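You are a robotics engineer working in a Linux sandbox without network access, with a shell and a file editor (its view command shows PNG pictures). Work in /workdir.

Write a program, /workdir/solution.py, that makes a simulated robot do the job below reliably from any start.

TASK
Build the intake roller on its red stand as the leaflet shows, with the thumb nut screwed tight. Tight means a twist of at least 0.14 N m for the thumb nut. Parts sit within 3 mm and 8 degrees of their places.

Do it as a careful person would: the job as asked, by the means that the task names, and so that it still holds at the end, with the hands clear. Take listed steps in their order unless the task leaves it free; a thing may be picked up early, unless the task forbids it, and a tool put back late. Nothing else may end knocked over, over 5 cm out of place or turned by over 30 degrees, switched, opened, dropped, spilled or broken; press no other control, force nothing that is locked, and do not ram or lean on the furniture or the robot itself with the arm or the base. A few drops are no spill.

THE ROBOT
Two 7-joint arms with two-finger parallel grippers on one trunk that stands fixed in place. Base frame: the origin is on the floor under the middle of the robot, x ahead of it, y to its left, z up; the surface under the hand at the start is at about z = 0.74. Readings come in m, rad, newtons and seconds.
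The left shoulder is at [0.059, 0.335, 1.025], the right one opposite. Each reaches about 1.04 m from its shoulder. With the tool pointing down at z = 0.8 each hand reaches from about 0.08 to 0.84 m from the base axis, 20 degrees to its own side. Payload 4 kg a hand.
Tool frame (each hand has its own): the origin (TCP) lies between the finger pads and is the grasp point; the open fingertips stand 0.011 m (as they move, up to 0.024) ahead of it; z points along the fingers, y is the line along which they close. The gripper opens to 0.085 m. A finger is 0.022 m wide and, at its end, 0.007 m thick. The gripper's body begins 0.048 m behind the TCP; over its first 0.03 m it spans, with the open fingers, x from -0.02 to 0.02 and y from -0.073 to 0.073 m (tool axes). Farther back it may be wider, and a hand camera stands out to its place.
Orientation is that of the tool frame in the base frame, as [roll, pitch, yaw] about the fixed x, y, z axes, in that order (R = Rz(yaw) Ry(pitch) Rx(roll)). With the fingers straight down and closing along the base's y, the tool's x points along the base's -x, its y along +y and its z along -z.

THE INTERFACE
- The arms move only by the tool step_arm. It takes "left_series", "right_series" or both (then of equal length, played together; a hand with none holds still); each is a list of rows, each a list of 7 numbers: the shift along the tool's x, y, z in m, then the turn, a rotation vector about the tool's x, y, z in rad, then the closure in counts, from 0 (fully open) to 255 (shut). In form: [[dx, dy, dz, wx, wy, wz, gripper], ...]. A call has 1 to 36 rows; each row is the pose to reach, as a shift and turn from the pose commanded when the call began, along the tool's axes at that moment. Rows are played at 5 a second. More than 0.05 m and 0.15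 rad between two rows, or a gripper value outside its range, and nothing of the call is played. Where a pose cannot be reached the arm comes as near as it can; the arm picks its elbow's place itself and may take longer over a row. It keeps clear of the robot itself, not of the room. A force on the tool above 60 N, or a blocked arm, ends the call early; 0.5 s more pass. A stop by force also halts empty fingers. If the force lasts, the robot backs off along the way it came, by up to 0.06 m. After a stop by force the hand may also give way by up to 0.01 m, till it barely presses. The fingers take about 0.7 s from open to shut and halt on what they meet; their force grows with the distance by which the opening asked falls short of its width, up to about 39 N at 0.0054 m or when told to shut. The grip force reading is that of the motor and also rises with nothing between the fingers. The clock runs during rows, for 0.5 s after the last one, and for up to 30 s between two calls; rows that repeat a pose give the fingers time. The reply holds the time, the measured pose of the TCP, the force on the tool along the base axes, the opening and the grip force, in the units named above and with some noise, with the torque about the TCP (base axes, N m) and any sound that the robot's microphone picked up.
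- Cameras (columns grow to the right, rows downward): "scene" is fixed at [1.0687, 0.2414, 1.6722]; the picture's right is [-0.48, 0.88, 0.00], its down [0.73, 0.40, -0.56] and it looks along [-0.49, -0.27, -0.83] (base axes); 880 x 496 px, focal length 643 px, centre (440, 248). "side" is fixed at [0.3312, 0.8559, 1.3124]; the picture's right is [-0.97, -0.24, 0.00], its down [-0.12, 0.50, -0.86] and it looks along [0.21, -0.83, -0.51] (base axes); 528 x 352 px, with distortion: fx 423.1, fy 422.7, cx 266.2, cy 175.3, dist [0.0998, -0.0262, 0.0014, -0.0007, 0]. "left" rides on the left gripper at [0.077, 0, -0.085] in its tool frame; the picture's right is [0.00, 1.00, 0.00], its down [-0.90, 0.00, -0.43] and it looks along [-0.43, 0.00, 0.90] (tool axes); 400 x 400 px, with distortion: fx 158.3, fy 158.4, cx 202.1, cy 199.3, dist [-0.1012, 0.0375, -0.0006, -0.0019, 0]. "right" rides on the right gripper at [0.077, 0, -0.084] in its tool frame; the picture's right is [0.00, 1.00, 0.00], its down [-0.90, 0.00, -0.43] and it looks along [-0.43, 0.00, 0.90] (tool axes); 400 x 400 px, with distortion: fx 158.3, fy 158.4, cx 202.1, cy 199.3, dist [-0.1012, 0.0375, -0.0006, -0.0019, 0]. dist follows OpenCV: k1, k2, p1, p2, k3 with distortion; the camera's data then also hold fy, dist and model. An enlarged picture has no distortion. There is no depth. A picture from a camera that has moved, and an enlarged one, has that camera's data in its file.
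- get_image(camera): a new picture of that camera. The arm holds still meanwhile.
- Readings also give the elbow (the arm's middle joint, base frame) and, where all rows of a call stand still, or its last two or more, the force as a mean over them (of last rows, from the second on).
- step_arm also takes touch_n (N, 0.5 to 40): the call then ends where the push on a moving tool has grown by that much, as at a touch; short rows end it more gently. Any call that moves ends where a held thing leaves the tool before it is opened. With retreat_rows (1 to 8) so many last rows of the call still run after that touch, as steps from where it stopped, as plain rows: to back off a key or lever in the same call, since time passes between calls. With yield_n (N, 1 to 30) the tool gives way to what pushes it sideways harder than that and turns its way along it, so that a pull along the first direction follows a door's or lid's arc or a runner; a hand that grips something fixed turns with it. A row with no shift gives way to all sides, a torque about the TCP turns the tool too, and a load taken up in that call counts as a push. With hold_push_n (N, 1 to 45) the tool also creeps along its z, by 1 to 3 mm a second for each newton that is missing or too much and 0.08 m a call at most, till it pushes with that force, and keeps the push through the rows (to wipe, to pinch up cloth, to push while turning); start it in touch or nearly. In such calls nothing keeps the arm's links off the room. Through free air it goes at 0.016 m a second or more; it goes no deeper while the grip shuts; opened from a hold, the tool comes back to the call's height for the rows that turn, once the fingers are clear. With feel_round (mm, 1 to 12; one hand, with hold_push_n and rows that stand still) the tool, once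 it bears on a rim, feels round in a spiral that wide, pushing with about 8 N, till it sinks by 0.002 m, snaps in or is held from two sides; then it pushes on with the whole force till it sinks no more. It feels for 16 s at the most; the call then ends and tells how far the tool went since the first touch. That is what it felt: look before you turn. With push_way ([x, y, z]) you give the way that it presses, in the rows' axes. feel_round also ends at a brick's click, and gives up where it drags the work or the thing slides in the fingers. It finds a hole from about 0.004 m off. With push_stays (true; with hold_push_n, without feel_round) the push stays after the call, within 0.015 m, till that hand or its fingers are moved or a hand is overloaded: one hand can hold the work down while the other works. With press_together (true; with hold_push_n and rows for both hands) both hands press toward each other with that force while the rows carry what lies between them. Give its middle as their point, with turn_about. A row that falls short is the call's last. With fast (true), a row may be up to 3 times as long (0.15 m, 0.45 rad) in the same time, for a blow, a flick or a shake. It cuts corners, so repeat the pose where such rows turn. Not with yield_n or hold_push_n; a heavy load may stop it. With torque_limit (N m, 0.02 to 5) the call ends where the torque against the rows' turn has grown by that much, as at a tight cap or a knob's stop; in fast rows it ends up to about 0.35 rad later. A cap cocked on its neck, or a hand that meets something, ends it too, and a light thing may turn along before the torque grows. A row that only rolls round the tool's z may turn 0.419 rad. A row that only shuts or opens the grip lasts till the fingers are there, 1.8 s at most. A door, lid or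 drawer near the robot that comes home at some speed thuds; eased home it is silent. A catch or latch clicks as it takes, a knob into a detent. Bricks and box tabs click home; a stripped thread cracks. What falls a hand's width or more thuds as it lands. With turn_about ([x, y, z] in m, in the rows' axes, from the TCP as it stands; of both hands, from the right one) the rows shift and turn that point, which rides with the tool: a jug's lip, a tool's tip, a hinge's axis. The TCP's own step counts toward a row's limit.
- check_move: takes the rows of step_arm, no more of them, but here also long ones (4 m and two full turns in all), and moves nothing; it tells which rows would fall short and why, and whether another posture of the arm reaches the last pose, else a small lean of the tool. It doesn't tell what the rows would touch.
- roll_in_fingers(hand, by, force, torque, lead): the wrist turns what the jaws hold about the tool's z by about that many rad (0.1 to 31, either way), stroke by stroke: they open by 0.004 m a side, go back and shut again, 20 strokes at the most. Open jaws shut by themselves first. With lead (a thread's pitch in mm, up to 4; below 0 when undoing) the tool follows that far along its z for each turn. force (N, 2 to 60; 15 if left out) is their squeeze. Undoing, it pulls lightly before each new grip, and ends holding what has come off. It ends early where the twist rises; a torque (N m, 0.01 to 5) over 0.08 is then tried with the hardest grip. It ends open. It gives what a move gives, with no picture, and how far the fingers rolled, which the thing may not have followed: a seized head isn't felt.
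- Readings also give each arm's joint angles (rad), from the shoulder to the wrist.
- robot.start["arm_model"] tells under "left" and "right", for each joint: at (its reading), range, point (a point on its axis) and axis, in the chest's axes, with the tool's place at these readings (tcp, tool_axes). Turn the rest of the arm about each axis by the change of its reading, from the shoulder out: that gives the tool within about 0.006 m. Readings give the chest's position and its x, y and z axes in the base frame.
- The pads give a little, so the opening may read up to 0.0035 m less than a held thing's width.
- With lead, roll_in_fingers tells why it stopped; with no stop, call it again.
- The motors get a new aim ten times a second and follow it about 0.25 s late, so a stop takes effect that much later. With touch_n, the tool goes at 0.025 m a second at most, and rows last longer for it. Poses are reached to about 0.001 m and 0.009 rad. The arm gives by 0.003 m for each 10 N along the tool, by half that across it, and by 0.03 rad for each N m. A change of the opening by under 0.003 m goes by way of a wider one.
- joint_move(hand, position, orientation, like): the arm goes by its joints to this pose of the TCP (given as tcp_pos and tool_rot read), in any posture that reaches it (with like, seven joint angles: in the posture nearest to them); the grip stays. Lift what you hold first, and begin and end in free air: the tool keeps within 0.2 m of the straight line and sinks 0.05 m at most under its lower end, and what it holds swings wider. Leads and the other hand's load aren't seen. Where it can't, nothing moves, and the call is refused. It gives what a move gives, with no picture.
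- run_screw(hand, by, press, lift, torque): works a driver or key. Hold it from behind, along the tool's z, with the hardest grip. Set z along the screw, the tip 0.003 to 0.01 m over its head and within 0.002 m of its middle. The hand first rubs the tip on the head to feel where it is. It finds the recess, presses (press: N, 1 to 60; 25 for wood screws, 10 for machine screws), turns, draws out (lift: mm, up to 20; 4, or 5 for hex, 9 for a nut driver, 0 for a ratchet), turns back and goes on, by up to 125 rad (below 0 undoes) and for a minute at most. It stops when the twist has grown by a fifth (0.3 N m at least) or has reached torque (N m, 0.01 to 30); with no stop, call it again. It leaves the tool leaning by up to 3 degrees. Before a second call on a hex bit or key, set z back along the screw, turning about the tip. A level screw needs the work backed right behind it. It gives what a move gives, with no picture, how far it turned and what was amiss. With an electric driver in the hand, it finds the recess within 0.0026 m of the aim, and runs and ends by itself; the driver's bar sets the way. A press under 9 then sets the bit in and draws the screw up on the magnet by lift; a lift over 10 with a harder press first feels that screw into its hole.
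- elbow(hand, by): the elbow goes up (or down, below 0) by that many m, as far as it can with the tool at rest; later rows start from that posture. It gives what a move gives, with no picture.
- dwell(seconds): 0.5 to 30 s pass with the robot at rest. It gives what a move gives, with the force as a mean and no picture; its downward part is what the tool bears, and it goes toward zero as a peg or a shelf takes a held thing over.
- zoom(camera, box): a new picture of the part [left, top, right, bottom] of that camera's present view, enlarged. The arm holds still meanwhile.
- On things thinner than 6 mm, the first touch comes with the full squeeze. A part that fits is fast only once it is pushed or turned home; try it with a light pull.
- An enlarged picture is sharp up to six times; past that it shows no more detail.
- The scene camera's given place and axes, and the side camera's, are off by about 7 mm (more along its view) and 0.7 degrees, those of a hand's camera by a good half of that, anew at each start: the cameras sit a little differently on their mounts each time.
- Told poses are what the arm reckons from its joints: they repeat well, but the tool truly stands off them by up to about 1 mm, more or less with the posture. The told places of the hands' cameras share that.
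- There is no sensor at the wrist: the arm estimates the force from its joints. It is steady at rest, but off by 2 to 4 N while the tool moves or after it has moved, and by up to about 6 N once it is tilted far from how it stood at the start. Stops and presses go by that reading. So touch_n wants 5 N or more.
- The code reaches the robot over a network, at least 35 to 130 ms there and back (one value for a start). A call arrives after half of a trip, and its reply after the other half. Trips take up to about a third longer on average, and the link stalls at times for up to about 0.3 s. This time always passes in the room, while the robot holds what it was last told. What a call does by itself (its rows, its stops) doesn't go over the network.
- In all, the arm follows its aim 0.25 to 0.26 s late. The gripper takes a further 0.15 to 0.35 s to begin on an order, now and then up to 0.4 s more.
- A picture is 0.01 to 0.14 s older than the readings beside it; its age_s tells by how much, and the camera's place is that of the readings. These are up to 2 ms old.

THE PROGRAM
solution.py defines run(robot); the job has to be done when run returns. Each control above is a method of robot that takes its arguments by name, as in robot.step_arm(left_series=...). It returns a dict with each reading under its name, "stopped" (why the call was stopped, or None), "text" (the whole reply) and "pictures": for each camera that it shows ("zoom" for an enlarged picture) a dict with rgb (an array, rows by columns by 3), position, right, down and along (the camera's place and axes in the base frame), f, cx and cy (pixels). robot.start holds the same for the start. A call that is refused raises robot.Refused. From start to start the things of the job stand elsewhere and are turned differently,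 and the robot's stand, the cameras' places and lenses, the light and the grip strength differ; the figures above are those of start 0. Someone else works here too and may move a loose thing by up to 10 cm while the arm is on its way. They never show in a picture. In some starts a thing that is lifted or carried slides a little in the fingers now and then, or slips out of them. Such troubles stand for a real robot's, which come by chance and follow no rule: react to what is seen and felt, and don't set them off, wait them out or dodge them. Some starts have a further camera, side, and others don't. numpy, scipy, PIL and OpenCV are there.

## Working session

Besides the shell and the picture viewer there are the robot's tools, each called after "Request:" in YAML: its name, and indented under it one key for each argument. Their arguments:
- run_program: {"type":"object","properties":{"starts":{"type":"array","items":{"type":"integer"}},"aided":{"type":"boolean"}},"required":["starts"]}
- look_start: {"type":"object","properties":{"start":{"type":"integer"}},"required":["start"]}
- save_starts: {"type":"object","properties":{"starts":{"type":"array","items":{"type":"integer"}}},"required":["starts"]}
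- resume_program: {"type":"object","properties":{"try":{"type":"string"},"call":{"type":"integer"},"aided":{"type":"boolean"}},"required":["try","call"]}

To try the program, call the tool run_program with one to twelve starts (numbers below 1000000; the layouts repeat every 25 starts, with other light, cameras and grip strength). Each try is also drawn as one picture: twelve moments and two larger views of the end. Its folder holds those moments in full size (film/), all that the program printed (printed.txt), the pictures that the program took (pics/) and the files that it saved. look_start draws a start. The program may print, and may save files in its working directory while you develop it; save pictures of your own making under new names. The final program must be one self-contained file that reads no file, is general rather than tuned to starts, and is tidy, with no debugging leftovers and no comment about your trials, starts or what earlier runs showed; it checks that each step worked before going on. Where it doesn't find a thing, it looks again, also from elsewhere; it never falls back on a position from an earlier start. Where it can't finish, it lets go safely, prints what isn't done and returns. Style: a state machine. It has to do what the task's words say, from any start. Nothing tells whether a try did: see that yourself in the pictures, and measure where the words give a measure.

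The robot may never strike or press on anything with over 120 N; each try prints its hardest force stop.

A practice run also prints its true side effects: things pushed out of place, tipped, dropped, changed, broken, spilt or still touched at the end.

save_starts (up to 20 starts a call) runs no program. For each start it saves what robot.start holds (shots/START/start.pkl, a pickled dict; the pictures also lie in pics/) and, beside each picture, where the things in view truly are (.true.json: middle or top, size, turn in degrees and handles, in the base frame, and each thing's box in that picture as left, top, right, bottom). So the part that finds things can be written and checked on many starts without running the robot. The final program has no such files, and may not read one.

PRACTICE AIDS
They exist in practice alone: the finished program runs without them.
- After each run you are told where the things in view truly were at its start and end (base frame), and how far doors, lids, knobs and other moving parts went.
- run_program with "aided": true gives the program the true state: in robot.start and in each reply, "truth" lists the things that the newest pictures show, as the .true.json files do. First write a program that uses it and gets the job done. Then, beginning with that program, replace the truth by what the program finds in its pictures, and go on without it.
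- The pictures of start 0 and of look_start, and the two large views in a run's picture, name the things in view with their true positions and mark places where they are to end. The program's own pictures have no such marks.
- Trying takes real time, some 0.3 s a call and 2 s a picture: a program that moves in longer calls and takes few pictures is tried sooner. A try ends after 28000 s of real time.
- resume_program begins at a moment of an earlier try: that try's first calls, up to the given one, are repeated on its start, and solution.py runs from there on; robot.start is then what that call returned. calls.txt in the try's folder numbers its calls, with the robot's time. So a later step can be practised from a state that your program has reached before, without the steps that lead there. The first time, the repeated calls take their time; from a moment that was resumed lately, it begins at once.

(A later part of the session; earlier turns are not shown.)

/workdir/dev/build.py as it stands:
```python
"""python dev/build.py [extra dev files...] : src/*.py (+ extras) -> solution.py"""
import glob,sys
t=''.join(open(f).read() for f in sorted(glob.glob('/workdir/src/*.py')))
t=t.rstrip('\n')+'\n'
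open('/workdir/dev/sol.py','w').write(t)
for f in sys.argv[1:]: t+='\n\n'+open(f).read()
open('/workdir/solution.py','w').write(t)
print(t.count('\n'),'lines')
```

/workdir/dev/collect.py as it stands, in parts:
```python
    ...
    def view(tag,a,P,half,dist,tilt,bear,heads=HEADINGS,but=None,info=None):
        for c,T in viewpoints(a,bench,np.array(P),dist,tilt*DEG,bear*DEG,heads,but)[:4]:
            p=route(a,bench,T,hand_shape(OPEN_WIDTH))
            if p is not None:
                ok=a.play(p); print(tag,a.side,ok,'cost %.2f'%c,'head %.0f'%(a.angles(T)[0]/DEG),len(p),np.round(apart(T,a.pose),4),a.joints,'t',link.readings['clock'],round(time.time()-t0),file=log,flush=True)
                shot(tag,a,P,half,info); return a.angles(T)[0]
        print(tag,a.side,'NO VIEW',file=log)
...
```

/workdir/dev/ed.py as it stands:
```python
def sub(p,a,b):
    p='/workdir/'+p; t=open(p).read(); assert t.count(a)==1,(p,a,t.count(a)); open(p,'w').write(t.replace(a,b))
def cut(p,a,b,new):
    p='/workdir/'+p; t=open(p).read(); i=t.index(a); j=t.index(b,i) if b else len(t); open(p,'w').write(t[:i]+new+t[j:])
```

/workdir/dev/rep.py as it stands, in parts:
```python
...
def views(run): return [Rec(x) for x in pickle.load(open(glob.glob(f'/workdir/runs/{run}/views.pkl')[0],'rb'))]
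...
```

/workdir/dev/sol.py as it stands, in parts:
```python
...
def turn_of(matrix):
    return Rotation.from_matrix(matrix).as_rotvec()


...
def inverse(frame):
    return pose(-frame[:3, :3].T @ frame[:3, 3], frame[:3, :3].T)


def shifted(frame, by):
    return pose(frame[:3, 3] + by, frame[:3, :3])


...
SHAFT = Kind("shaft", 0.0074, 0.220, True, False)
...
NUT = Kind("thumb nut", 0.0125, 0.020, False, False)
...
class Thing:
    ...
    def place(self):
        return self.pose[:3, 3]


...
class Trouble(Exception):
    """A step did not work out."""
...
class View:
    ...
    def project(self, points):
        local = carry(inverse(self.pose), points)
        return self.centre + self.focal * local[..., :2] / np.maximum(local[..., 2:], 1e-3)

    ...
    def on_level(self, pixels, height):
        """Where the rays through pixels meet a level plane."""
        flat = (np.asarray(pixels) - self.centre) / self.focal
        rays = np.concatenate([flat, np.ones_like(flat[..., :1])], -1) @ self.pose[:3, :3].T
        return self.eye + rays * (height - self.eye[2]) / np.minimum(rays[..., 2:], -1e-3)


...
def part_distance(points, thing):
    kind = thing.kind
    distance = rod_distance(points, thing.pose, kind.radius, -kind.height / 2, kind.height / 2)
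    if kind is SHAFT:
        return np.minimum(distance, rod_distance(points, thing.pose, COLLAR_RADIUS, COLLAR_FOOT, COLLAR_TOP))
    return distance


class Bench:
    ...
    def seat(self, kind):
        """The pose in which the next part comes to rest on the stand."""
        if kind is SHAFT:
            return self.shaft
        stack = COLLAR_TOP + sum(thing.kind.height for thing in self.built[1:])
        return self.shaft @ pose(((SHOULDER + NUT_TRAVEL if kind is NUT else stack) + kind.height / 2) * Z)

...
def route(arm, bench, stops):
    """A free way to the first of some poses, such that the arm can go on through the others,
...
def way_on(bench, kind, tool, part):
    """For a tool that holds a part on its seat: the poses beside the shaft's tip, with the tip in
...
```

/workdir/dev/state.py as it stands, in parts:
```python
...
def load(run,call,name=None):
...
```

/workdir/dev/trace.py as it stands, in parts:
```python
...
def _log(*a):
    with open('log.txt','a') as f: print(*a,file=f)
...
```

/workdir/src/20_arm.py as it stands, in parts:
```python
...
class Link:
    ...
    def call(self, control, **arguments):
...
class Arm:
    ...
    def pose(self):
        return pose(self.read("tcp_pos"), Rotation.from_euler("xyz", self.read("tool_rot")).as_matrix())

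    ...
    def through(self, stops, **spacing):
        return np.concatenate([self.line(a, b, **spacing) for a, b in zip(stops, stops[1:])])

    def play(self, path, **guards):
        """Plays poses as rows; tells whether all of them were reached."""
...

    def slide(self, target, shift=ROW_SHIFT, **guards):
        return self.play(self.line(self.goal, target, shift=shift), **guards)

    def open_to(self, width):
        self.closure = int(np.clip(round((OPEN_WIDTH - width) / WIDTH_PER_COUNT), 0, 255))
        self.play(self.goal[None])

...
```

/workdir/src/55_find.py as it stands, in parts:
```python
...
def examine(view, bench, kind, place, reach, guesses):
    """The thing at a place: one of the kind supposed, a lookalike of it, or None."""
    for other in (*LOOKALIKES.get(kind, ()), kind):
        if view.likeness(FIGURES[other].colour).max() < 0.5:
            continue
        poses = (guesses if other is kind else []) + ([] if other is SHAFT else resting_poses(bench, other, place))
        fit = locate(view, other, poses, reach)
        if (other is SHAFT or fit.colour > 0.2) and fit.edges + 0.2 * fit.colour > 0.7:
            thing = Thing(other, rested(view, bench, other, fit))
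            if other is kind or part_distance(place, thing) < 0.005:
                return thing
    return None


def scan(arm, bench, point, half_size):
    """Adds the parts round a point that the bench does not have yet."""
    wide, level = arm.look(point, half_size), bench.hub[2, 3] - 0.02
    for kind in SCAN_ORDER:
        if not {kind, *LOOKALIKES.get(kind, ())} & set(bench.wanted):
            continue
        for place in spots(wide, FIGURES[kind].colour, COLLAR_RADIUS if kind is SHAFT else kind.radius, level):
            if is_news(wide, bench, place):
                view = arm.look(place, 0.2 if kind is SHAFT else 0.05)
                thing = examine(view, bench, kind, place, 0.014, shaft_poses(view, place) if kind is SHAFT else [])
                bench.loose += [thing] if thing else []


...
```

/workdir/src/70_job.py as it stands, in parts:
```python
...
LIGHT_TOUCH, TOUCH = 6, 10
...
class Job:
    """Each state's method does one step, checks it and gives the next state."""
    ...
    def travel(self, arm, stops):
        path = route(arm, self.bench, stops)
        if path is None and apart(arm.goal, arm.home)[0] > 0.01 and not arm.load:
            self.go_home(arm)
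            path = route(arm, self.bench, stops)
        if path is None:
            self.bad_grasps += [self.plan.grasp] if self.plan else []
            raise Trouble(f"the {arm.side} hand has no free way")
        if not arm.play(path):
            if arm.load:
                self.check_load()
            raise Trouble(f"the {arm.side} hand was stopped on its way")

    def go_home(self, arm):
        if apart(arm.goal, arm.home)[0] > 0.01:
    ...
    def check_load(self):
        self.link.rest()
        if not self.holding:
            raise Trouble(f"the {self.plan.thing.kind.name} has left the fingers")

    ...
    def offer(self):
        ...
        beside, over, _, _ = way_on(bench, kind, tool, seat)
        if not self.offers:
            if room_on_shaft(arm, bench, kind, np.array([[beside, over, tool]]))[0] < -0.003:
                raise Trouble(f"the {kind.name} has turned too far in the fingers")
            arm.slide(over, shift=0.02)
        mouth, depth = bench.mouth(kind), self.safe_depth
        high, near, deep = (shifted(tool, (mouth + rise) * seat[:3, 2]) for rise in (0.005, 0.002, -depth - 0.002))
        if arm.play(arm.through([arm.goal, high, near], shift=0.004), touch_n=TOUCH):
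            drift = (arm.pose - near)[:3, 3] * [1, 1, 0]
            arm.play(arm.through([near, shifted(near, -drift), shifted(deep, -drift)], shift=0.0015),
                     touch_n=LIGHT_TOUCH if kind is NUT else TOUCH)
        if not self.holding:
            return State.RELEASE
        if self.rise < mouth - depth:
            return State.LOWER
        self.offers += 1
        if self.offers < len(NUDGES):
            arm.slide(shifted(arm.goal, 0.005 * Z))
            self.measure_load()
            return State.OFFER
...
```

```bash
cd /workdir && cat > /tmp/w/g2.py <<'E'
import sys; sys.path.insert(0,'/workdir/dev')
from state import *
for run in sys.argv[1:]:
  V={x['call']:(x['side'],x['tool']) for x in pickle.load(open(f'/workdir/runs/{run}/views.pkl','rb'))}
  print(run)
  with open(f'/workdir/runs/{run}/states.pkl','rb') as f:
    rows={'left':[],'right':[]}
    while True:
        try: n,nm,data=pickle.load(f)
        except EOFError: break
        class U(pickle.Unpickler):
            def persistent_load(s,k): return None if k=='robot' else {} if k=='readings' else getattr(M,k)
        job=U(io.BytesIO(data)).load()
        if n in V and nm in('offer','grip'):
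            a=[a for a in job.arms if a.side==V[n][0]][0]; t=V[n][1]
            rows[a.side].append('%d%s %s %s'%(n,nm[0],((t-a.goal)[:3,3]*1000).round(1),(turn_of(t[:3,:3]@a.goal[:3,:3].T)*1000).round(0)))
    for s in rows: print(' ',s,*rows[s],sep='\n    ')
E
python /tmp/w/g2.py 021_start2006 021_start2018; grep -E "^  #[0-9]+ " runs/021_start2018/log.txt runs/021_start2006/log.txt | grep -E "joint|stopped|\['" | sed 's/ q \[[^]]*\]//' | cut -c1-250
```

```text
021_start2006
 
    left
    120o [0.6 0.2 1.3] [1. 1. 2.]
    137g [-0.1 -0.2 -0.2] [-0.  2.  3.]
    146o [-0.3 -0.  -0.3] [ 0. -3.  2.]
    263g [-1.1 -0.4 -0.1] [-5.  3. -6.]
    272o [-2.1  0.   0.4] [-3.  6. -4.]
    288g [-1.2  0.2 -0.2] [-2.  2. -2.]
    297o [-2.   0.   0.5] [-1.  3. -1.]
    338g [-1.9  0.9  1. ] [-3.  2. -1.]
    347o [-2.1 -0.6  0.4] [-1. -1. -8.]
    416g [-4.3 -1.6 -0.5] [-1.  2. -8.]
    463g [-3.7 -0.7  0.9] [ -3.   5. -10.]
 
    right
    110g [-0.1 -0.1 -0.5] [-1.  1. -1.]
    162g [-0.3 -1.1  1.2] [ 1. -1. -3.]
    171o [0.2 0.4 0.2] [-1.  3. -0.]
    188g [ 0.1 -0.6  0.5] [ 4.  0. -1.]
    197o [0.2 0.3 0.4] [ 1.  2. -1.]
    212g [ 0.4 -0.3 -0.2] [-1. -2. -0.]
    221o [-0.2 -0.5 -0.6] [ 6. -5. -2.]
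    238g [-0.2 -0.1 -1.5] [ 5.  0. -3.]
    247o [-0.2 -0.8 -0.1] [ 7. -5. -1.]
    314g [ 0.3 -0.1  0.2] [ 2. -2.  1.]
    323o [ 0.2 -0.8 -0.8] [ 7. -4.  3.]
    362g [-0.1 -0.5  0.1] [ 1. -1.  2.]
    515g [ 0.1 -0.1  0. ] [-2. -2.  1.]
    524o [ 0.3 -0.2 -0.3] [-1. -1. -3.]
    539g [ 0.  -0.2  0.4] [-2. -0. -4.]
    548o [ 0.9 -0.6 -0.6] [ 0.  2. -1.]
021_start2018
 
    left
    129o [-0.6  0.3  0.2] [-1.  2.  1.]
    146g [-1.7  0.7 -0.4] [-0.  3.  3.]
    155o [-0.9  1.2  0. ] [ 0. -0.  2.]
    244g [-2.4  0.  -0. ] [-4.  0. -1.]
    253o [-1.2  1.2  2.9] [-8.  2.  1.]
    269g [-1.6  0.5  1. ] [-1. -1. -1.]
    278o [-1.7  0.6  2.3] [-6.  2. -3.]
    284o [-1.5  0.4  1.7] [-6.  7. -2.]
    289o [-1.6  0.5  1.5] [-6.  6. -0.]
    331g [-1.7  1.1  1.3] [-6.  1. -0.]
    340o [-1.7  1.1  2.1] [-4.  1. -4.]
    356g [-2.2  1.2  0.7] [-3.  5. -3.]
    365o [-1.6  1.1  2. ] [-2.  2.  3.]
    371o [-2.3  0.1  2.2] [-4. -0. -2.]
    376o [-1.9  0.1  1.8] [-4. -0. -1.]
    381o [-2.  -0.4  1.5] [-4. -0. -5.]
    386o [-2.1  0.1  1.8] [-4. -2.  4.]
    402g [0.9 0.6 0.3] [-2. -1. -1.]
    411o [-0.2 -0.3  0.3] [-2. -0. -5.]
 
    right
    119g [0.6 0.1 0.1] [-3. -5.  0.]
    172g [ 0.2 -0.2 -0.1] [-1.  4.  1.]
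    181o [-0.3  0.2  0.1] [-0. -3. -1.]
    196g [-0.3 -0.3  0.6] [ 2.  1. -2.]
    205o [-0.7 -0.6  0.3] [-1. -2. -5.]
    220g [ 0.2 -1.3  0.3] [ 2.  3. -2.]
    229o [ 0.1 -0.3 -0.3] [1. 2. 0.]
    305g [-0.6 -0.  -0.6] [ 1.  0. -1.]
    314o [-0.3 -0.6  0.2] [ 4. -1.  2.]
    426g [-0.8 -1.1  0.4] [ 2.  3. -2.]
    435o [-0.  -0.2 -0.8] [ 4. -0. -4.]
runs/021_start2018/log.txt:  #1 joint l 0 t 4.1 [499.7,420.3,999.5] F [0.,-0.,-1.] w 85.3  
runs/021_start2018/log.txt:  #2 joint r 0 t 8.2 [500.1,-420.4,1000.1] F [0.,-1.,-0.] w 85.3  
runs/021_start2018/log.txt:  #28 joint r 0 t 49.1 [500.,-420.6,1000.4] F [0.,1.,-1.] w 85.3  
runs/021_start2018/log.txt:  #45 joint l 0 t 85.1 [500.2,420.4,1000.1] F [0.,-1.,-0.] w 85.3  
runs/021_start2018/log.txt:  #133 step_ r 3 t 214.7 [605.1,-146.7,854.6] F [2.,-0.,-0.] w 12.7 stopped in row 3 (right hand): the force on the tool changed by as much as was asked; the commanded pose now lies on the row's line, as far along as the to
runs/021_start2018/log.txt:  #141 joint r 0 t 229.9 [500.,-420.6,999.7] F [1.,-1.,-1.] w 24.8  
runs/021_start2018/log.txt:  #209 step_ r 30 t 345.0 [605.1,-137.1,842.] F [2.,-0.,1.] w 50.0 stopped in row 30 (right hand): the force on the tool changed by as much as was asked; the commanded pose now lies on the row's line, as far along as the to
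runs/021_start2018/log.txt:  #396 joint l 0 t 637.1 [500.3,419.6,999.6] F [-0.,1.,-0.] w 62.9  
runs/021_start2018/log.txt:  #449 roll_ r 0 t 773.0 [604.3,-130.4,997.2] F [2.,0.,-2.] w 38.4  ['fingers rolled: 14.992', 'strokes: 6']
runs/021_start2018/log.txt:  #450 roll_ r 0 t 832.8 [604.9,-130.5,996.3] F [1.,-0.,-2.] w 38.4  ['fingers rolled: 13.265', 'strokes: 5']
runs/021_start2018/log.txt:  #451 roll_ r 0 t 896.1 [604.4,-130.6,995.4] F [3.,-1.,-2.] w 37.7 the twist at the wrist rose to the torque asked for ['fingers rolled: 9.652', 'strokes: 6']
runs/021_start2006/log.txt:  #1 joint l 0 t 4.3 [500.2,420.4,1000.3] F [1.,0.,-2.] w 85.2  
runs/021_start2006/log.txt:  #2 joint r 0 t 8.2 [500.,-419.8,1000.4] F [-2.,-0.,-1.] w 85.2  
runs/021_start2006/log.txt:  #28 joint r 0 t 52.6 [500.1,-420.2,999.8] F [-3.,-0.,-1.] w 85.2  
runs/021_start2006/log.txt:  #132 joint r 0 t 228.8 [500.,-420.3,1000.1] F [-0.,-1.,-2.] w 25.2  
runs/021_start2006/log.txt:  #201 step_ r 30 t 356.3 [603.5,-136.5,842.5] F [-2.,0.,-0.] w 50.4 stopped in row 30 (right hand): the force on the tool changed by as much as was asked; the commanded pose now lies on the row's line, as far along as the 
runs/021_start2006/log.txt:  #368 step_ r 18 t 644.7 [678.4,-96.6,964.3] F [-1.,-0.,2.] w 0.0 stopped in row 8 (right hand): the held thing left the tool; the commanded pose is now the measured one ['heard: thud']
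runs/021_start2006/log.txt:  #371 joint r 0 t 652.2 [500.4,-420.3,999.7] F [-2.,0.,-1.] w 0.0  
runs/021_start2006/log.txt:  #488 joint l 0 t 807.2 [499.8,420.,1000.7] F [-2.,2.,0.] w 43.9  
runs/021_start2006/log.txt:  #562 roll_ r 0 t 969.9 [604.,-128.9,995.4] F [-1.,-1.,-1.] w 36.8  ['fingers rolled: 14.992', 'strokes: 6']
runs/021_start2006/log.txt:  #563 roll_ r 0 t 1030.0 [604.4,-129.9,993.5] F [-0.,-0.,0.] w 36.0  ['fingers rolled: 13.265', 'strokes: 5']
runs/021_start2006/log.txt:  #564 roll_ r 0 t 1083.0 [602.8,-129.,992.] F [1.,-1.,1.] w 36.0 the twist at the wrist rose to the torque asked for ['fingers rolled: 9.058', 'strokes: 5']
runs/021_start2006/log.txt:  #571 joint r 0 t 1095.1 [499.9,-419.5,1000.3] F [-3.,-1.,-1.] w 36.8  
```

```bash
cd /workdir && grep -B6 -h "left the tool" runs/02[01]_*/log.txt | grep -E "^  #|^[A-Z]" | sed 's/ q \[[^]]*\]//' | cut -c1-150 | grep -E "left the tool|CARRY|ALIGN|OFFER|LOWER|step_ . [34] " ; grep -h "sight_load" runs/02[01]_*/log.txt | awk '{print $2,$3}' | python -c "
import sys,numpy as np
for l in sys.stdin:
    if l.startswith('None'): print('None'); continue
    a,b=[np.array(eval(x)) for x in l.split()]
    if np.linalg.norm(a)>3.5 or np.linalg.norm(b)>3: print(a,b)
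"
```

```text
  #410 step_ r 4 t 641.7 [653.,-327.2,819.4] F [-2.,0.,-2.] w 0.0 stopped in row 4 (right hand): the held thing left the tool; the commanded pose is n
  #205 step_ l 4 t 341.6 [615.5,168.4,818.9] F [0.,-3.,1.] w 20.9  
CARRY short spacer real 701 call 205 
  #207 step_ l 6 t 344.9 [604.2,70.2,1008.9] F [0.,-1.,2.] w 0.0 stopped in row 6 (left hand): the held thing left the tool; the commanded pose is now
  #459 step_ l 4 t 709.6 [686.8,333.8,819.3] F [-0.,-2.,1.] w 28.5  
CARRY ball bearing real 1494 call 459 
  #461 step_ l 9 t 712.9 [613.4,128.5,963.7] F [-2.,-6.,2.] w 0.0 stopped in row 9 (left hand): the held thing left the tool; the commanded pose is no
  #232 step_ r 4 t 410.7 [605.3,-504.5,810.5] F [0.,-0.,-4.] w 50.0  
CARRY orange wheel real 896 call 232 
  #234 step_ r 11 t 413.7 [604.9,-333.9,902.5] F [-1.,2.,-2.] w 0.0 stopped in row 7 (right hand): the held thing left the tool; the commanded pose is
  #168 step_ r 4 t 279.3 [479.3,-442.7,810.4] F [-2.,-1.,1.] w 41.6  
CARRY toothed pulley real 645 call 168 
  #170 step_ r 11 t 282.5 [547.9,-243.9,921.5] F [-1.,-2.,2.] w 0.0 stopped in row 8 (right hand): the held thing left the tool; the commanded pose is
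  #366 step_ r 4 t 641.2 [690.,-74.7,823.] F [-1.,0.,-1.] w 28.3  
CARRY ball bearing real 1140 call 366 
  #368 step_ r 18 t 644.7 [678.4,-96.6,964.3] F [-1.,-0.,2.] w 0.0 stopped in row 8 (right hand): the held thing left the tool; the commanded pose is 
  #245 step_ r 4 t 419.1 [586.4,-514.,810.] F [-1.,2.,-1.] w 0.0 stopped in row 4 (right hand): the held thing left the tool; the commanded pose is no
  #323 step_ r 4 t 551.1 [653.2,-359.1,822.5] F [1.,1.,-1.] w 20.8  
CARRY short spacer real 979 call 323 
  #325 step_ r 8 t 554.4 [601.6,-167.2,976.] F [1.,1.,-1.] w 0.0 stopped in row 8 (right hand): the held thing left the tool; the commanded pose is no
[-0.3 -0.8 -3.1] [-3.1  0.  -0.3]
[-0.3 -2.  -5.5] [-1.3 -0.   0.5]
[ 0.  -0.5  6.2] [-3.6  0.   0. ]
[-0.2  0.1  1.3] [ 4. -0.  0.]
[-0.2  1.5 -2.2] [ 1.9  0.5 -2.7]
[ 0.1 -0.2 -6.1] [ 3.4 -0.   0.1]
[ 0.   0.3 -7.3] [0.4 0.  0.6]
[ 0.2  0.5 -3.5] [ 3.8  0.  -0.6]
[0.1 0.6 1.1] [-3.8  0.  -0.1]
[-0.7 -1.8 -4.5] [-0.4  0.1  3.2]
[0.  0.3 1.4] [-4.4  0.  -0.1]
[ 0.4  0.5 -4.3] [ 1.  -0.2 -0.2]
[ 0.4  0.4 -5. ] [ 1.2 -0.3 -0.5]
```

```bash
cd /workdir && python - <<'E'
import sys; sys.path.insert(0,'dev')
from ed import sub
sub('src/55_find.py','''            if other is kind or part_distance(place, thing) < 0.005:
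''','''            if other is kind or part_distance(view.on_level(view.project(place), thing.place[2]), thing) < 0.005:
''')
sub('src/55_find.py','''                bench.loose += [thing] if thing else []
''','''                if thing and all(part_distance(thing.place, known) > 0 for known in bench.loose):
                    bench.loose.append(thing)
''')
sub('src/20_arm.py','''    def slide(self, target''','''    def trim(self):
        """In free air, takes up the slow drift of the commanded place, so that the next rows aim true."""
        self.goal = pose(self.pose[:3, 3], self.goal[:3, :3])

    def slide(self, target''')
sub('src/70_job.py','''            raise Trouble(f"the {arm.side} hand was stopped on its way")
''','''            raise Trouble(f"the {arm.side} hand was stopped on its way")
        arm.trim()
''')
sub('src/70_job.py','''            drift = (arm.pose - near)[:3, 3] * [1, 1, 0]
            arm.play(arm.through([near, shifted(near, -drift), shifted(deep, -drift)], shift=0.0015),
                     touch_n=LIGHT_TOUCH if kind is NUT else TOUCH)
''','''            arm.trim()
            arm.play(arm.through([arm.goal, near, deep], shift=0.0015), touch_n=LIGHT_TOUCH if kind is NUT else TOUCH)
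''')
E
cat > dev/drop.py <<'E'
# ---- development: shaft and nut first, and each is let fall once on its way
LEAFLET_ORDER=(SHAFT,NUT)+LEAFLET_ORDER[1:-1]
STOP_AT=2
_dropped={}
_carry0=Job.carry
def _carry(self):
    arm=self.plan.arm; kind=arm.load.kind; seat=self.plan.seat
    if _dropped.get(kind,0)<(2 if kind is NUT else 1):
        _dropped[kind]=_dropped.get(kind,0)+1
        rng=np.random.default_rng(int(abs(self.bench.hub[:3,3].sum())*1e7)+len(_dropped)+_dropped[kind])
        path=route(arm,self.bench,way_on(self.bench,kind,seat@inverse(arm.load.pose),seat))
        n=int(rng.integers(0,min(len(path),10)))
        _log('DROP at row',n,'of',len(path))
        if n: arm.play(path[:n])
        arm.open_to(kind.width+0.02); self.link.call('dwell',seconds=1); arm.open_to(0)
        self.check_load()
    return _carry0(self)
Job.carry=_carry
E
python dev/build.py dev/trace.py dev/drop.py
```

```text
1862 lines
```

Request:
run_program:
  starts: [1,4,8,9,16,20]

```text
start 1: the program ran to its end; ended at 494 s after 360 calls; force stops 0; side effects: none; picture: runs/022_start1/film.png
truly, at the start (base frame, m): roller shaft middle [0.74, 0.02, 0.767], turned 0.0 degrees; ball bearing middle [0.733, 0.318, 0.753], turned -12.0 degrees; toothed pulley middle [0.657, -0.288, 0.758], turned -31.0 degrees; roller wheel middle [0.426, 0.103, 0.75], turned -176.0 degrees; short spacer middle [0.504, -0.032, 0.755], turned -71.0 degrees; roller wheel middle [0.502, -0.317, 0.759], turned -174.0 degrees; long spacer middle [0.651, 0.285, 0.764], turned 19.0 degrees; roller wheel middle [0.683, 0.224, 0.759], turned 97.0 degrees; short spacer middle [0.65, 0.116, 0.755], turned 90.0 degrees; roller wheel middle [0.737, -0.29, 0.759], turned -138.0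 degrees; ball bearing middle [0.717, -0.151, 0.753], turned 33.0 degrees; thumb nut middle [0.6, -0.384, 0.75], turned 44.0 degrees; roller stand middle [0.605, 0.02, 0.764], turned -90.0 degrees; roller board middle [0.635, 0.02, 0.753], turned -90.0 degrees
truly, at the end (base frame, m): roller shaft middle [0.605, 0.02, 0.867], turned 30.0 degrees; ball bearing middle [0.733, 0.318, 0.753], turned -12.0 degrees; toothed pulley middle [0.657, -0.288, 0.758], turned -31.0 degrees; roller wheel middle [0.426, 0.103, 0.75], turned -176.0 degrees; short spacer middle [0.504, -0.032, 0.755], turned -71.0 degrees; roller wheel middle [0.502, -0.317, 0.759], turned -174.0 degrees; long spacer middle [0.651, 0.285, 0.764], turned 19.0 degrees; roller wheel middle [0.683, 0.224, 0.759], turned 97.0 degrees; short spacer middle [0.65, 0.116, 0.755], turned 90.0 degrees; roller wheel middle [0.737, -0.29, 0.759], turned -138.0 degrees; ball bearing middle [0.717, -0.151, 0.753], turned 33.0 degrees; thumb nut middle [0.605, 0.02, 0.979], turned -24.0 degrees; roller stand middle [0.605, 0.02, 0.764], turned -90.0 degrees; roller board middle [0.635, 0.02, 0.753], turned -90.0 degrees; leaflet middle [0.895, 0.02, 0.873], turned -90.0 degrees
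CARRY: the shaft has left the fingers
CARRY: the thumb nut has left the fingers
CARRY: the thumb nut has left the fingers

start 4: the program ran to its end; ended at 573 s after 449 calls; force stops 0; side effects: none; picture: runs/022_start4/film.png
truly, at the start (base frame, m): roller shaft middle [0.74, 0.02, 0.767], turned 0.0 degrees; ball bearing middle [0.654, 0.126, 0.753], turned -132.0 degrees; toothed pulley middle [0.699, -0.325, 0.758], turned -117.0 degrees; roller wheel middle [0.56, 0.25, 0.759], turned -44.0 degrees; short spacer middle [0.515, 0.097, 0.755], turned -50.0 degrees; roller wheel middle [0.562, -0.351, 0.755], turned -164.0 degrees; long spacer middle [0.751, 0.169, 0.764], turned -125.0 degrees; roller wheel middle [0.686, 0.254, 0.759], turned 105.0 degrees; short spacer middle [0.648, 0.418, 0.746], turned -53.0 degrees; roller wheel middle [0.692, -0.137, 0.759], turned 171.0 degrees; ball bearing middle [0.737, -0.245, 0.753], turned -158.0 degrees; thumb nut middle [0.451, -0.324, 0.75], turned 39.0 degrees; roller stand middle [0.605, 0.02, 0.764], turned -90.0 degrees; roller board middle [0.635, 0.02, 0.753], turned -90.0 degrees
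truly, at the end (base frame, m): roller shaft middle [0.675, 0.006, 0.759], turned -179.0 degrees; ball bearing middle [0.654, 0.126, 0.753], turned -132.0 degrees; toothed pulley middle [0.699, -0.325, 0.758], turned -117.0 degrees; roller wheel middle [0.56, 0.25, 0.759], turned -44.0 degrees; short spacer middle [0.515, 0.097, 0.755], turned -50.0 degrees; roller wheel middle [0.562, -0.351, 0.755], turned -164.0 degrees; long spacer middle [0.751, 0.169, 0.764], turned -125.0 degrees; roller wheel middle [0.686, 0.254, 0.759], turned 105.0 degrees; short spacer middle [0.648, 0.418, 0.746], turned -53.0 degrees; roller wheel middle [0.692, -0.137, 0.759], turned 171.0 degrees; ball bearing middle [0.737, -0.245, 0.753], turned -158.0 degrees; thumb nut middle [0.451, -0.324, 0.75], turned 39.0 degrees
CARRY: the shaft has left the fingers
CHOOSE: the shaft cannot be gripped where it lies
CHOOSE: the shaft cannot be gripped where it lies
CHOOSE: the shaft cannot be gripped where it lies
CHOOSE: the shaft cannot be gripped where it lies
Not done: fit the shaft, fit the thumb nut, fit the ball bearing, fit the toothed pulley, fit the green wheel, fit the short spacer, fit the orange wheel, fit the long spacer, fit the orange wheel, fit the short spacer, fit the green wheel, fit the ball bearing, screw the thumb nut tight.

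start 8: the program ran to its end; ended at 565 s after 400 calls; force stops 0; side effects: none; picture: runs/022_start8/film.png
truly, at the start (base frame, m): roller shaft middle [0.79, 0.07, 0.767], turned 0.0 degrees; ball bearing middle [0.673, 0.45, 0.744], turned 162.0 degrees; toothed pulley middle [0.536, -0.31, 0.749], turned 120.0 degrees; roller wheel middle [0.61, 0.3, 0.759], turned -44.0 degrees; short spacer middle [0.827, -0.204, 0.755], turned -134.0 degrees; roller wheel middle [0.722, -0.167, 0.759], turned 67.0 degrees; long spacer middle [0.692, 0.16, 0.764], turned -163.0 degrees; roller wheel middle [0.771, 0.372, 0.759], turned 133.0 degrees; short spacer middle [0.706, 0.334, 0.755], turned 150.0 degrees; roller wheel middle [0.719, -0.295, 0.756], turned 160.0 degrees; ball bearing middle [0.534, 0.063, 0.751], turned -148.0 degrees; thumb nut middle [0.706, -0.229, 0.759], turned 162.0 degrees; roller stand middle [0.655, 0.07, 0.764], turned -90.0 degrees
truly, at the end (base frame, m): roller shaft middle [0.655, 0.07, 0.867], turned 30.0 degrees; ball bearing middle [0.673, 0.45, 0.744], turned 162.0 degrees; toothed pulley middle [0.536, -0.31, 0.749], turned 120.0 degrees; roller wheel middle [0.61, 0.3, 0.759], turned -44.0 degrees; short spacer middle [0.827, -0.204, 0.755], turned -134.0 degrees; roller wheel middle [0.722, -0.167, 0.759], turned 67.0 degrees; long spacer middle [0.692, 0.16, 0.764], turned -163.0 degrees; roller wheel middle [0.771, 0.372, 0.759], turned 133.0 degrees; short spacer middle [0.706, 0.334, 0.755], turned 150.0 degrees; roller wheel middle [0.719, -0.295, 0.756], turned 160.0 degrees; ball bearing middle [0.534, 0.063, 0.751], turned -148.0 degrees; thumb nut middle [0.655, 0.07, 0.979],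 turned -113.0 degrees; roller stand middle [0.655, 0.07, 0.764], turned -90.0 degrees; roller board middle [0.685, 0.07, 0.753], turned -90.0 degrees; leaflet middle [0.945, 0.07, 0.873], turned -90.0 degrees
CARRY: the shaft has left the fingers
CARRY: the thumb nut has left the fingers
CARRY: the thumb nut has left the fingers

start 9: the program ran to its end; ended at 471 s after 353 calls; force stops 0; side effects: none; picture: runs/022_start9/film.png
truly, at the start (base frame, m): roller shaft middle [0.79, 0.02, 0.767], turned 0.0 degrees; ball bearing middle [0.557, 0.038, 0.753], turned 123.0 degrees; toothed pulley middle [0.605, -0.2, 0.758], turned -67.0 degrees; roller wheel middle [0.61, 0.25, 0.759], turned -44.0 degrees; short spacer middle [0.744, -0.126, 0.755], turned -123.0 degrees; roller wheel middle [0.79, -0.269, 0.759], turned -149.0 degrees; long spacer middle [0.685, 0.278, 0.764], turned 169.0 degrees; roller wheel middle [0.742, 0.365, 0.759], turned -124.0 degrees; short spacer middle [0.806, 0.254, 0.755], turned -9.0 degrees; roller wheel middle [0.755, -0.18, 0.759], turned 94.0 degrees; ball bearing middle [0.679, 0.178, 0.753], turned 64.0 degrees; thumb nut middle [0.7, -0.256, 0.759], turned 44.0 degrees; roller stand middle [0.655, 0.02, 0.764], turned -90.0 degrees; roller board middle [0.685, 0.02, 0.753], turned -90.0 degrees
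truly, at the end (base frame, m): roller shaft middle [0.655, 0.02, 0.867], turned -90.0 degrees; ball bearing middle [0.557, 0.038, 0.753], turned 123.0 degrees; toothed pulley middle [0.605, -0.2, 0.758], turned -67.0 degrees; roller wheel middle [0.61, 0.25, 0.759], turned -44.0 degrees; short spacer middle [0.744, -0.126, 0.755], turned -123.0 degrees; roller wheel middle [0.79, -0.269, 0.759], turned -149.0 degrees; long spacer middle [0.685, 0.278, 0.764], turned 169.0 degrees; roller wheel middle [0.742, 0.365, 0.759], turned -124.0 degrees; short spacer middle [0.806, 0.254, 0.755], turned -9.0 degrees; roller wheel middle [0.755, -0.18, 0.759], turned 94.0 degrees; ball bearing middle [0.679, 0.178, 0.753], turned 64.0 degrees; thumb nut middle [0.655, 0.02, 0.979], turned 29.0 degrees; roller stand middle [0.655, 0.02, 0.764], turned -90.0 degrees; roller board middle [0.685, 0.02, 0.753], turned -90.0 degrees; leaflet middle [0.945, 0.02, 0.873], turned -90.0 degrees
CARRY: the shaft has left the fingers
CARRY: the thumb nut has left the fingers
CARRY: the thumb nut has left the fingers

start 16: the program ran to its end; ended at 585 s after 421 calls; force stops 0; side effects: none; picture: runs/022_start16/film.png
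truly, at the start (base frame, m): roller shaft middle [0.74, -0.03, 0.767], turned 0.0 degrees; ball bearing middle [0.647, 0.309, 0.753], turned 70.0 degrees; toothed pulley middle [0.661, -0.257, 0.758], turned 151.0 degrees; roller wheel middle [0.648, 0.117, 0.759], turned 92.0 degrees; short spacer middle [0.728, -0.334, 0.755], turned 63.0 degrees; roller wheel middle [0.47, -0.07, 0.755], turned -112.0 degrees; long spacer middle [0.625, 0.187, 0.764], turned -56.0 degrees; roller wheel middle [0.69, 0.244, 0.759], turned 13.0 degrees; short spacer middle [0.571, 0.056, 0.755], turned 7.0 degrees; roller wheel middle [0.623, -0.398, 0.755], turned 138.0 degrees; ball bearing middle [0.784, -0.301, 0.752], turned -91.0 degrees; thumb nut middle [0.698, -0.123, 0.759], turned -16.0 degrees; roller stand middle [0.605, -0.03, 0.764], turned -90.0 degrees; roller board middle [0.635, -0.03, 0.753], turned -90.0 degrees
truly, at the end (base frame, m): roller shaft middle [0.677, -0.062, 0.759], turned -10.0 degrees; ball bearing middle [0.647, 0.309, 0.753], turned 70.0 degrees; toothed pulley middle [0.661, -0.257, 0.758], turned 151.0 degrees; roller wheel middle [0.648, 0.117, 0.759], turned 92.0 degrees; short spacer middle [0.728, -0.334, 0.755], turned 63.0 degrees; roller wheel middle [0.47, -0.07, 0.755], turned -112.0 degrees; long spacer middle [0.625, 0.187, 0.764], turned -56.0 degrees; roller wheel middle [0.69, 0.244, 0.759], turned 13.0 degrees; short spacer middle [0.571, 0.056, 0.755], turned 7.0 degrees; roller wheel middle [0.623, -0.398, 0.755], turned 138.0 degrees; ball bearing middle [0.784, -0.301, 0.752], turned -91.0 degrees; thumb nut middle [0.698, -0.123, 0.759], turned -16.0 degrees
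CARRY: the shaft has left the fingers
CHOOSE: the shaft cannot be gripped where it lies
CHOOSE: the shaft cannot be gripped where it lies
CHOOSE: the shaft cannot be gripped where it lies
CHOOSE: the shaft cannot be gripped where it lies
Not done: fit the shaft, fit the thumb nut, fit the ball bearing, fit the toothed pulley, fit the green wheel, fit the short spacer, fit the orange wheel, fit the long spacer, fit the orange wheel, fit the short spacer, fit the green wheel, fit the ball bearing, screw the thumb nut tight.

start 20: the program ran to its end; ended at 719 s after 521 calls; force stops 0; side effects: none; picture: runs/022_start20/film.png
truly, at the start (base frame, m): roller shaft middle [0.79, 0.07, 0.767], turned 0.0 degrees; ball bearing middle [0.721, 0.278, 0.753], turned -4.0 degrees; toothed pulley middle [0.838, -0.185, 0.756], turned -11.0 degrees; roller wheel middle [0.487, 0.154, 0.75], turned -13.0 degrees; short spacer middle [0.674, -0.288, 0.751], turned 146.0 degrees; roller wheel middle [0.76, -0.266, 0.759], turned -52.0 degrees; long spacer middle [0.502, 0.069, 0.755], turned -68.0 degrees; roller wheel middle [0.691, 0.409, 0.759], turned 47.0 degrees; short spacer middle [0.781, 0.403, 0.755], turned -140.0 degrees; roller wheel middle [0.735, -0.133, 0.759], turned -67.0 degrees; ball bearing middle [0.557, 0.065, 0.753], turned -126.0 degrees; thumb nut middle [0.569, -0.259, 0.759], turned -57.0 degrees; roller stand middle [0.655, 0.07, 0.764], turned -90.0 degrees; roller board middle [0.685, 0.07, 0.753], turned -90.0 degrees
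truly, at the end (base frame, m): roller shaft middle [0.655, 0.07, 0.867], turned -90.0 degrees; ball bearing middle [0.721, 0.278, 0.753], turned -4.0 degrees; toothed pulley middle [0.838, -0.185, 0.756], turned -11.0 degrees; roller wheel middle [0.487, 0.154, 0.75], turned -13.0 degrees; short spacer middle [0.674, -0.288, 0.751], turned 146.0 degrees; roller wheel middle [0.76, -0.266, 0.759], turned -52.0 degrees; long spacer middle [0.502, 0.069, 0.755], turned -68.0 degrees; roller wheel middle [0.691, 0.409, 0.759], turned 47.0 degrees; short spacer middle [0.781, 0.403, 0.755], turned -140.0 degrees; roller wheel middle [0.735, -0.133, 0.759], turned -67.0 degrees; ball bearing middle [0.557, 0.065, 0.753], turned -126.0 degrees; thumb nut middle [0.655, 0.07, 0.979], turned -86.0 degrees; roller stand middle [0.655, 0.07, 0.764], turned -90.0 degrees; roller board middle [0.685, 0.07, 0.753], turned -90.0 degrees; leaflet middle [0.945, 0.07, 0.873], turned -90.0 degrees
CARRY: the shaft has left the fingers
CHOOSE: the shaft cannot be gripped where it lies
CHOOSE: the shaft cannot be gripped where it lies
CARRY: the thumb nut has left the fingers
CARRY: the thumb nut has left the fingers
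```

```bash
cd /workdir; for s in 1 4 8 9 16 20; do echo == $s; grep -E "^(APPROACH|SET_ASIDE|TROUBLE|DROP|  loose|REGRIP|OFFER|  sight_load)" runs/022_start$s/log.txt | python -c "
import sys,re
for l in sys.stdin:
    if l.startswith('  loose'): print('  loose',[x for x in eval(l[8:]) if x[0] in('shaft','thumb')])
    else: print(re.sub(r'real \d+ ','',l.strip())[:120])
"; done
```

```text
== 1
  loose [('shaft', '[738.,20.,767.]', 90), ('thumb', '[600.,-384.,750.]', 0)]
APPROACH shaft call 98 left cost 2.1 tilt 78 head -90>-90 open 21
DROP at row 0 of 17
  loose [('shaft', '[736.,20.,767.]', 90), ('thumb', '[600.,-384.,750.]', 0)]
APPROACH shaft call 170 left cost 2.1 tilt 78 head -91>-90 open 21
sight_load [0.1,0.6,-0.7] [2.,-0.,-0.6]
OFFER shaft call 184
APPROACH thumb nut call 196 right cost 0.3 tilt 54 head 74>75 open 41
DROP at row 3 of 11
  loose [('thumb', '[580.,-267.,762.]', 90)]
APPROACH thumb nut call 268 right cost 1.2 tilt 90 head 135>90 open 41
DROP at row 9 of 15
  loose [('thumb', '[581.,-132.,762.]', 90)]
APPROACH thumb nut call 335 right cost 1.3 tilt 90 head 126>90 open 41
sight_load [0.3,-0.,-0.] [-0.,-0.,-0.]
OFFER thumb nut call 351
== 4
  loose [('shaft', '[739.,20.,767.]', 90), ('thumb', '[453.,-324.,750.]', 0)]
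APPROACH shaft call 103 left cost 2.0 tilt 90 head -90>-90 open 29
DROP at row 5 of 17
  loose [('shaft', '[676.,4.,757.]', 91), ('thumb', '[452.,-324.,750.]', 0)]
TROUBLE the shaft cannot be gripped where it lies
  loose [('shaft', '[675.,6.,760.]', 92), ('thumb', '[452.,-324.,750.]', 0)]
APPROACH shaft call 247 right cost 6.3 tilt 90 head -89>60 open 29
TROUBLE the shaft cannot be gripped where it lies
  loose [('shaft', '[672.,7.,767.]', 90), ('thumb', '[452.,-324.,750.]', 0)]
APPROACH shaft call 309 left cost 2.4 tilt 90 head -89>-90 open 29
TROUBLE the shaft cannot be gripped where it lies
  loose [('shaft', '[675.,5.,757.]', 91), ('thumb', '[452.,-324.,750.]', 0)]
TROUBLE the shaft cannot be gripped where it lies
  loose [('shaft', '[675.,6.,759.]', 92), ('thumb', '[452.,-325.,750.]', 0)]
APPROACH shaft call 443 right cost 6.6 tilt 90 head -89>60 open 29
== 8
  loose [('shaft', '[789.,69.,767.]', 90), ('thumb', '[706.,-230.,759.]', 0)]
APPROACH shaft call 106 left cost 1.9 tilt 90 head -90>-90 open 29
DROP at row 0 of 18
  loose [('shaft', '[786.,68.,767.]', 90), ('thumb', '[706.,-229.,759.]', 0)]
APPROACH shaft call 186 left cost 1.9 tilt 90 head -90>-90 open 29
sight_load [0.1,-0.4,-4.] [0.1,-0.,-0.7]
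OFFER shaft call 200
APPROACH thumb nut call 212 right cost 0.6 tilt 54 head 27>75 open 41
DROP at row 1 of 9
  loose [('thumb', '[700.,-212.,759.]', 0)]
APPROACH thumb nut call 286 right cost 0.3 tilt 54 head 63>75 open 41
DROP at row 2 of 8
  loose [('thumb', '[651.,-134.,759.]', 180)]
APPROACH thumb nut call 361 right cost 2.3 tilt 126 head 82>-60 open 41
SET_ASIDE thumb nut call 370
APPROACH thumb nut call 377 right cost 0.9 tilt 66 head 120>75 open 41
sight_load [-0.2,1.1,-0.] [-0.,-0.,0.]
OFFER thumb nut call 391
== 9
  loose [('shaft', '[788.,19.,767.]', 90), ('thumb', '[699.,-256.,759.]', 0)]
APPROACH shaft call 94 left cost 2.1 tilt 90 head -91>-91 open 29
DROP at row 1 of 18
  loose [('shaft', '[791.,16.,767.]', 90), ('thumb', '[699.,-256.,759.]', 0)]
APPROACH shaft call 165 left cost 2.1 tilt 90 head -91>-91 open 29
sight_load [0.1,1.1,-5.] [-0.1,-0.,-0.1]
OFFER shaft call 180
APPROACH thumb nut call 192 right cost 0.3 tilt 54 head 74>74 open 41
DROP at row 3 of 8
  loose [('thumb', '[686.,-158.,759.]', 0)]
APPROACH thumb nut call 261 right cost 0.3 tilt 54 head 67>74 open 41
DROP at row 2 of 6
  loose [('thumb', '[674.,-112.,759.]', 0)]
APPROACH thumb nut call 327 right cost 0.3 tilt 54 head 70>74 open 41
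sight_load [0.1,0.3,-0.] [0.,-0.,-0.]
OFFER thumb nut call 344
== 16
  loose [('shaft', '[740.,-30.,767.]', 90), ('thumb', '[698.,-123.,759.]', 0)]
APPROACH shaft call 102 left cost 2.2 tilt 78 head -90>-90 open 21
DROP at row 8 of 18
  loose [('shaft', '[677.,-62.,757.]', 92), ('thumb', '[699.,-123.,759.]', 0)]
APPROACH shaft call 189 right cost 7.1 tilt 90 head -101>60 open 21
TROUBLE the shaft cannot be gripped where it lies
  loose [('shaft', '[674.,-60.,762.]', 93), ('thumb', '[699.,-123.,759.]', 0)]
TROUBLE the shaft cannot be gripped where it lies
  loose [('shaft', '[674.,-60.,767.]', 90), ('thumb', '[698.,-123.,759.]', 0)]
APPROACH shaft call 332 left cost 3.0 tilt 90 head -101>-90 open 29
APPROACH shaft call 338 right cost 7.0 tilt 90 head -100>60 open 29
TROUBLE the shaft cannot be gripped where it lies
  loose [('shaft', '[679.,-64.,755.]', 91), ('thumb', '[699.,-124.,759.]', 0)]
TROUBLE the shaft cannot be gripped where it lies
== 20
  loose [('shaft', '[782.,71.,779.]', 87), ('thumb', '[568.,-259.,759.]', 0)]
APPROACH shaft call 104 left cost 1.3 tilt 78 head -90>-90 open 29
DROP at row 9 of 17
  loose [('shaft', '[721.,15.,757.]', 92), ('thumb', '[569.,-259.,759.]', 0)]
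APPROACH shaft call 181 right cost 8.7 tilt 90 head -96>60 open 29
TROUBLE the shaft cannot be gripped where it lies
  loose [('shaft', '[723.,14.,755.]', 91), ('thumb', '[569.,-259.,759.]', 0)]
TROUBLE the shaft cannot be gripped where it lies
  loose [('shaft', '[716.,18.,767.]', 90), ('thumb', '[569.,-260.,759.]', 0)]
APPROACH shaft call 317 left cost 2.1 tilt 90 head -98>-90 open 29
sight_load [-1.1,-4.2,-3.7] [0.2,-0.,-1.1]
OFFER shaft call 332
APPROACH thumb nut call 343 right cost 0.3 tilt 54 head 78>75 open 41
DROP at row 6 of 9
  loose [('thumb', '[618.,-66.,759.]', 0)]
APPROACH thumb nut call 412 right cost 0.3 tilt 54 head 92>75 open 41
DROP at row 1 of 6
  loose [('thumb', '[622.,-50.,759.]', 0)]
APPROACH thumb nut call 494 right cost 0.3 tilt 54 head 84>75 open 41
sight_load [-0.3,0.6,-0.] [-0.,0.,-0.]
OFFER thumb nut call 512
```

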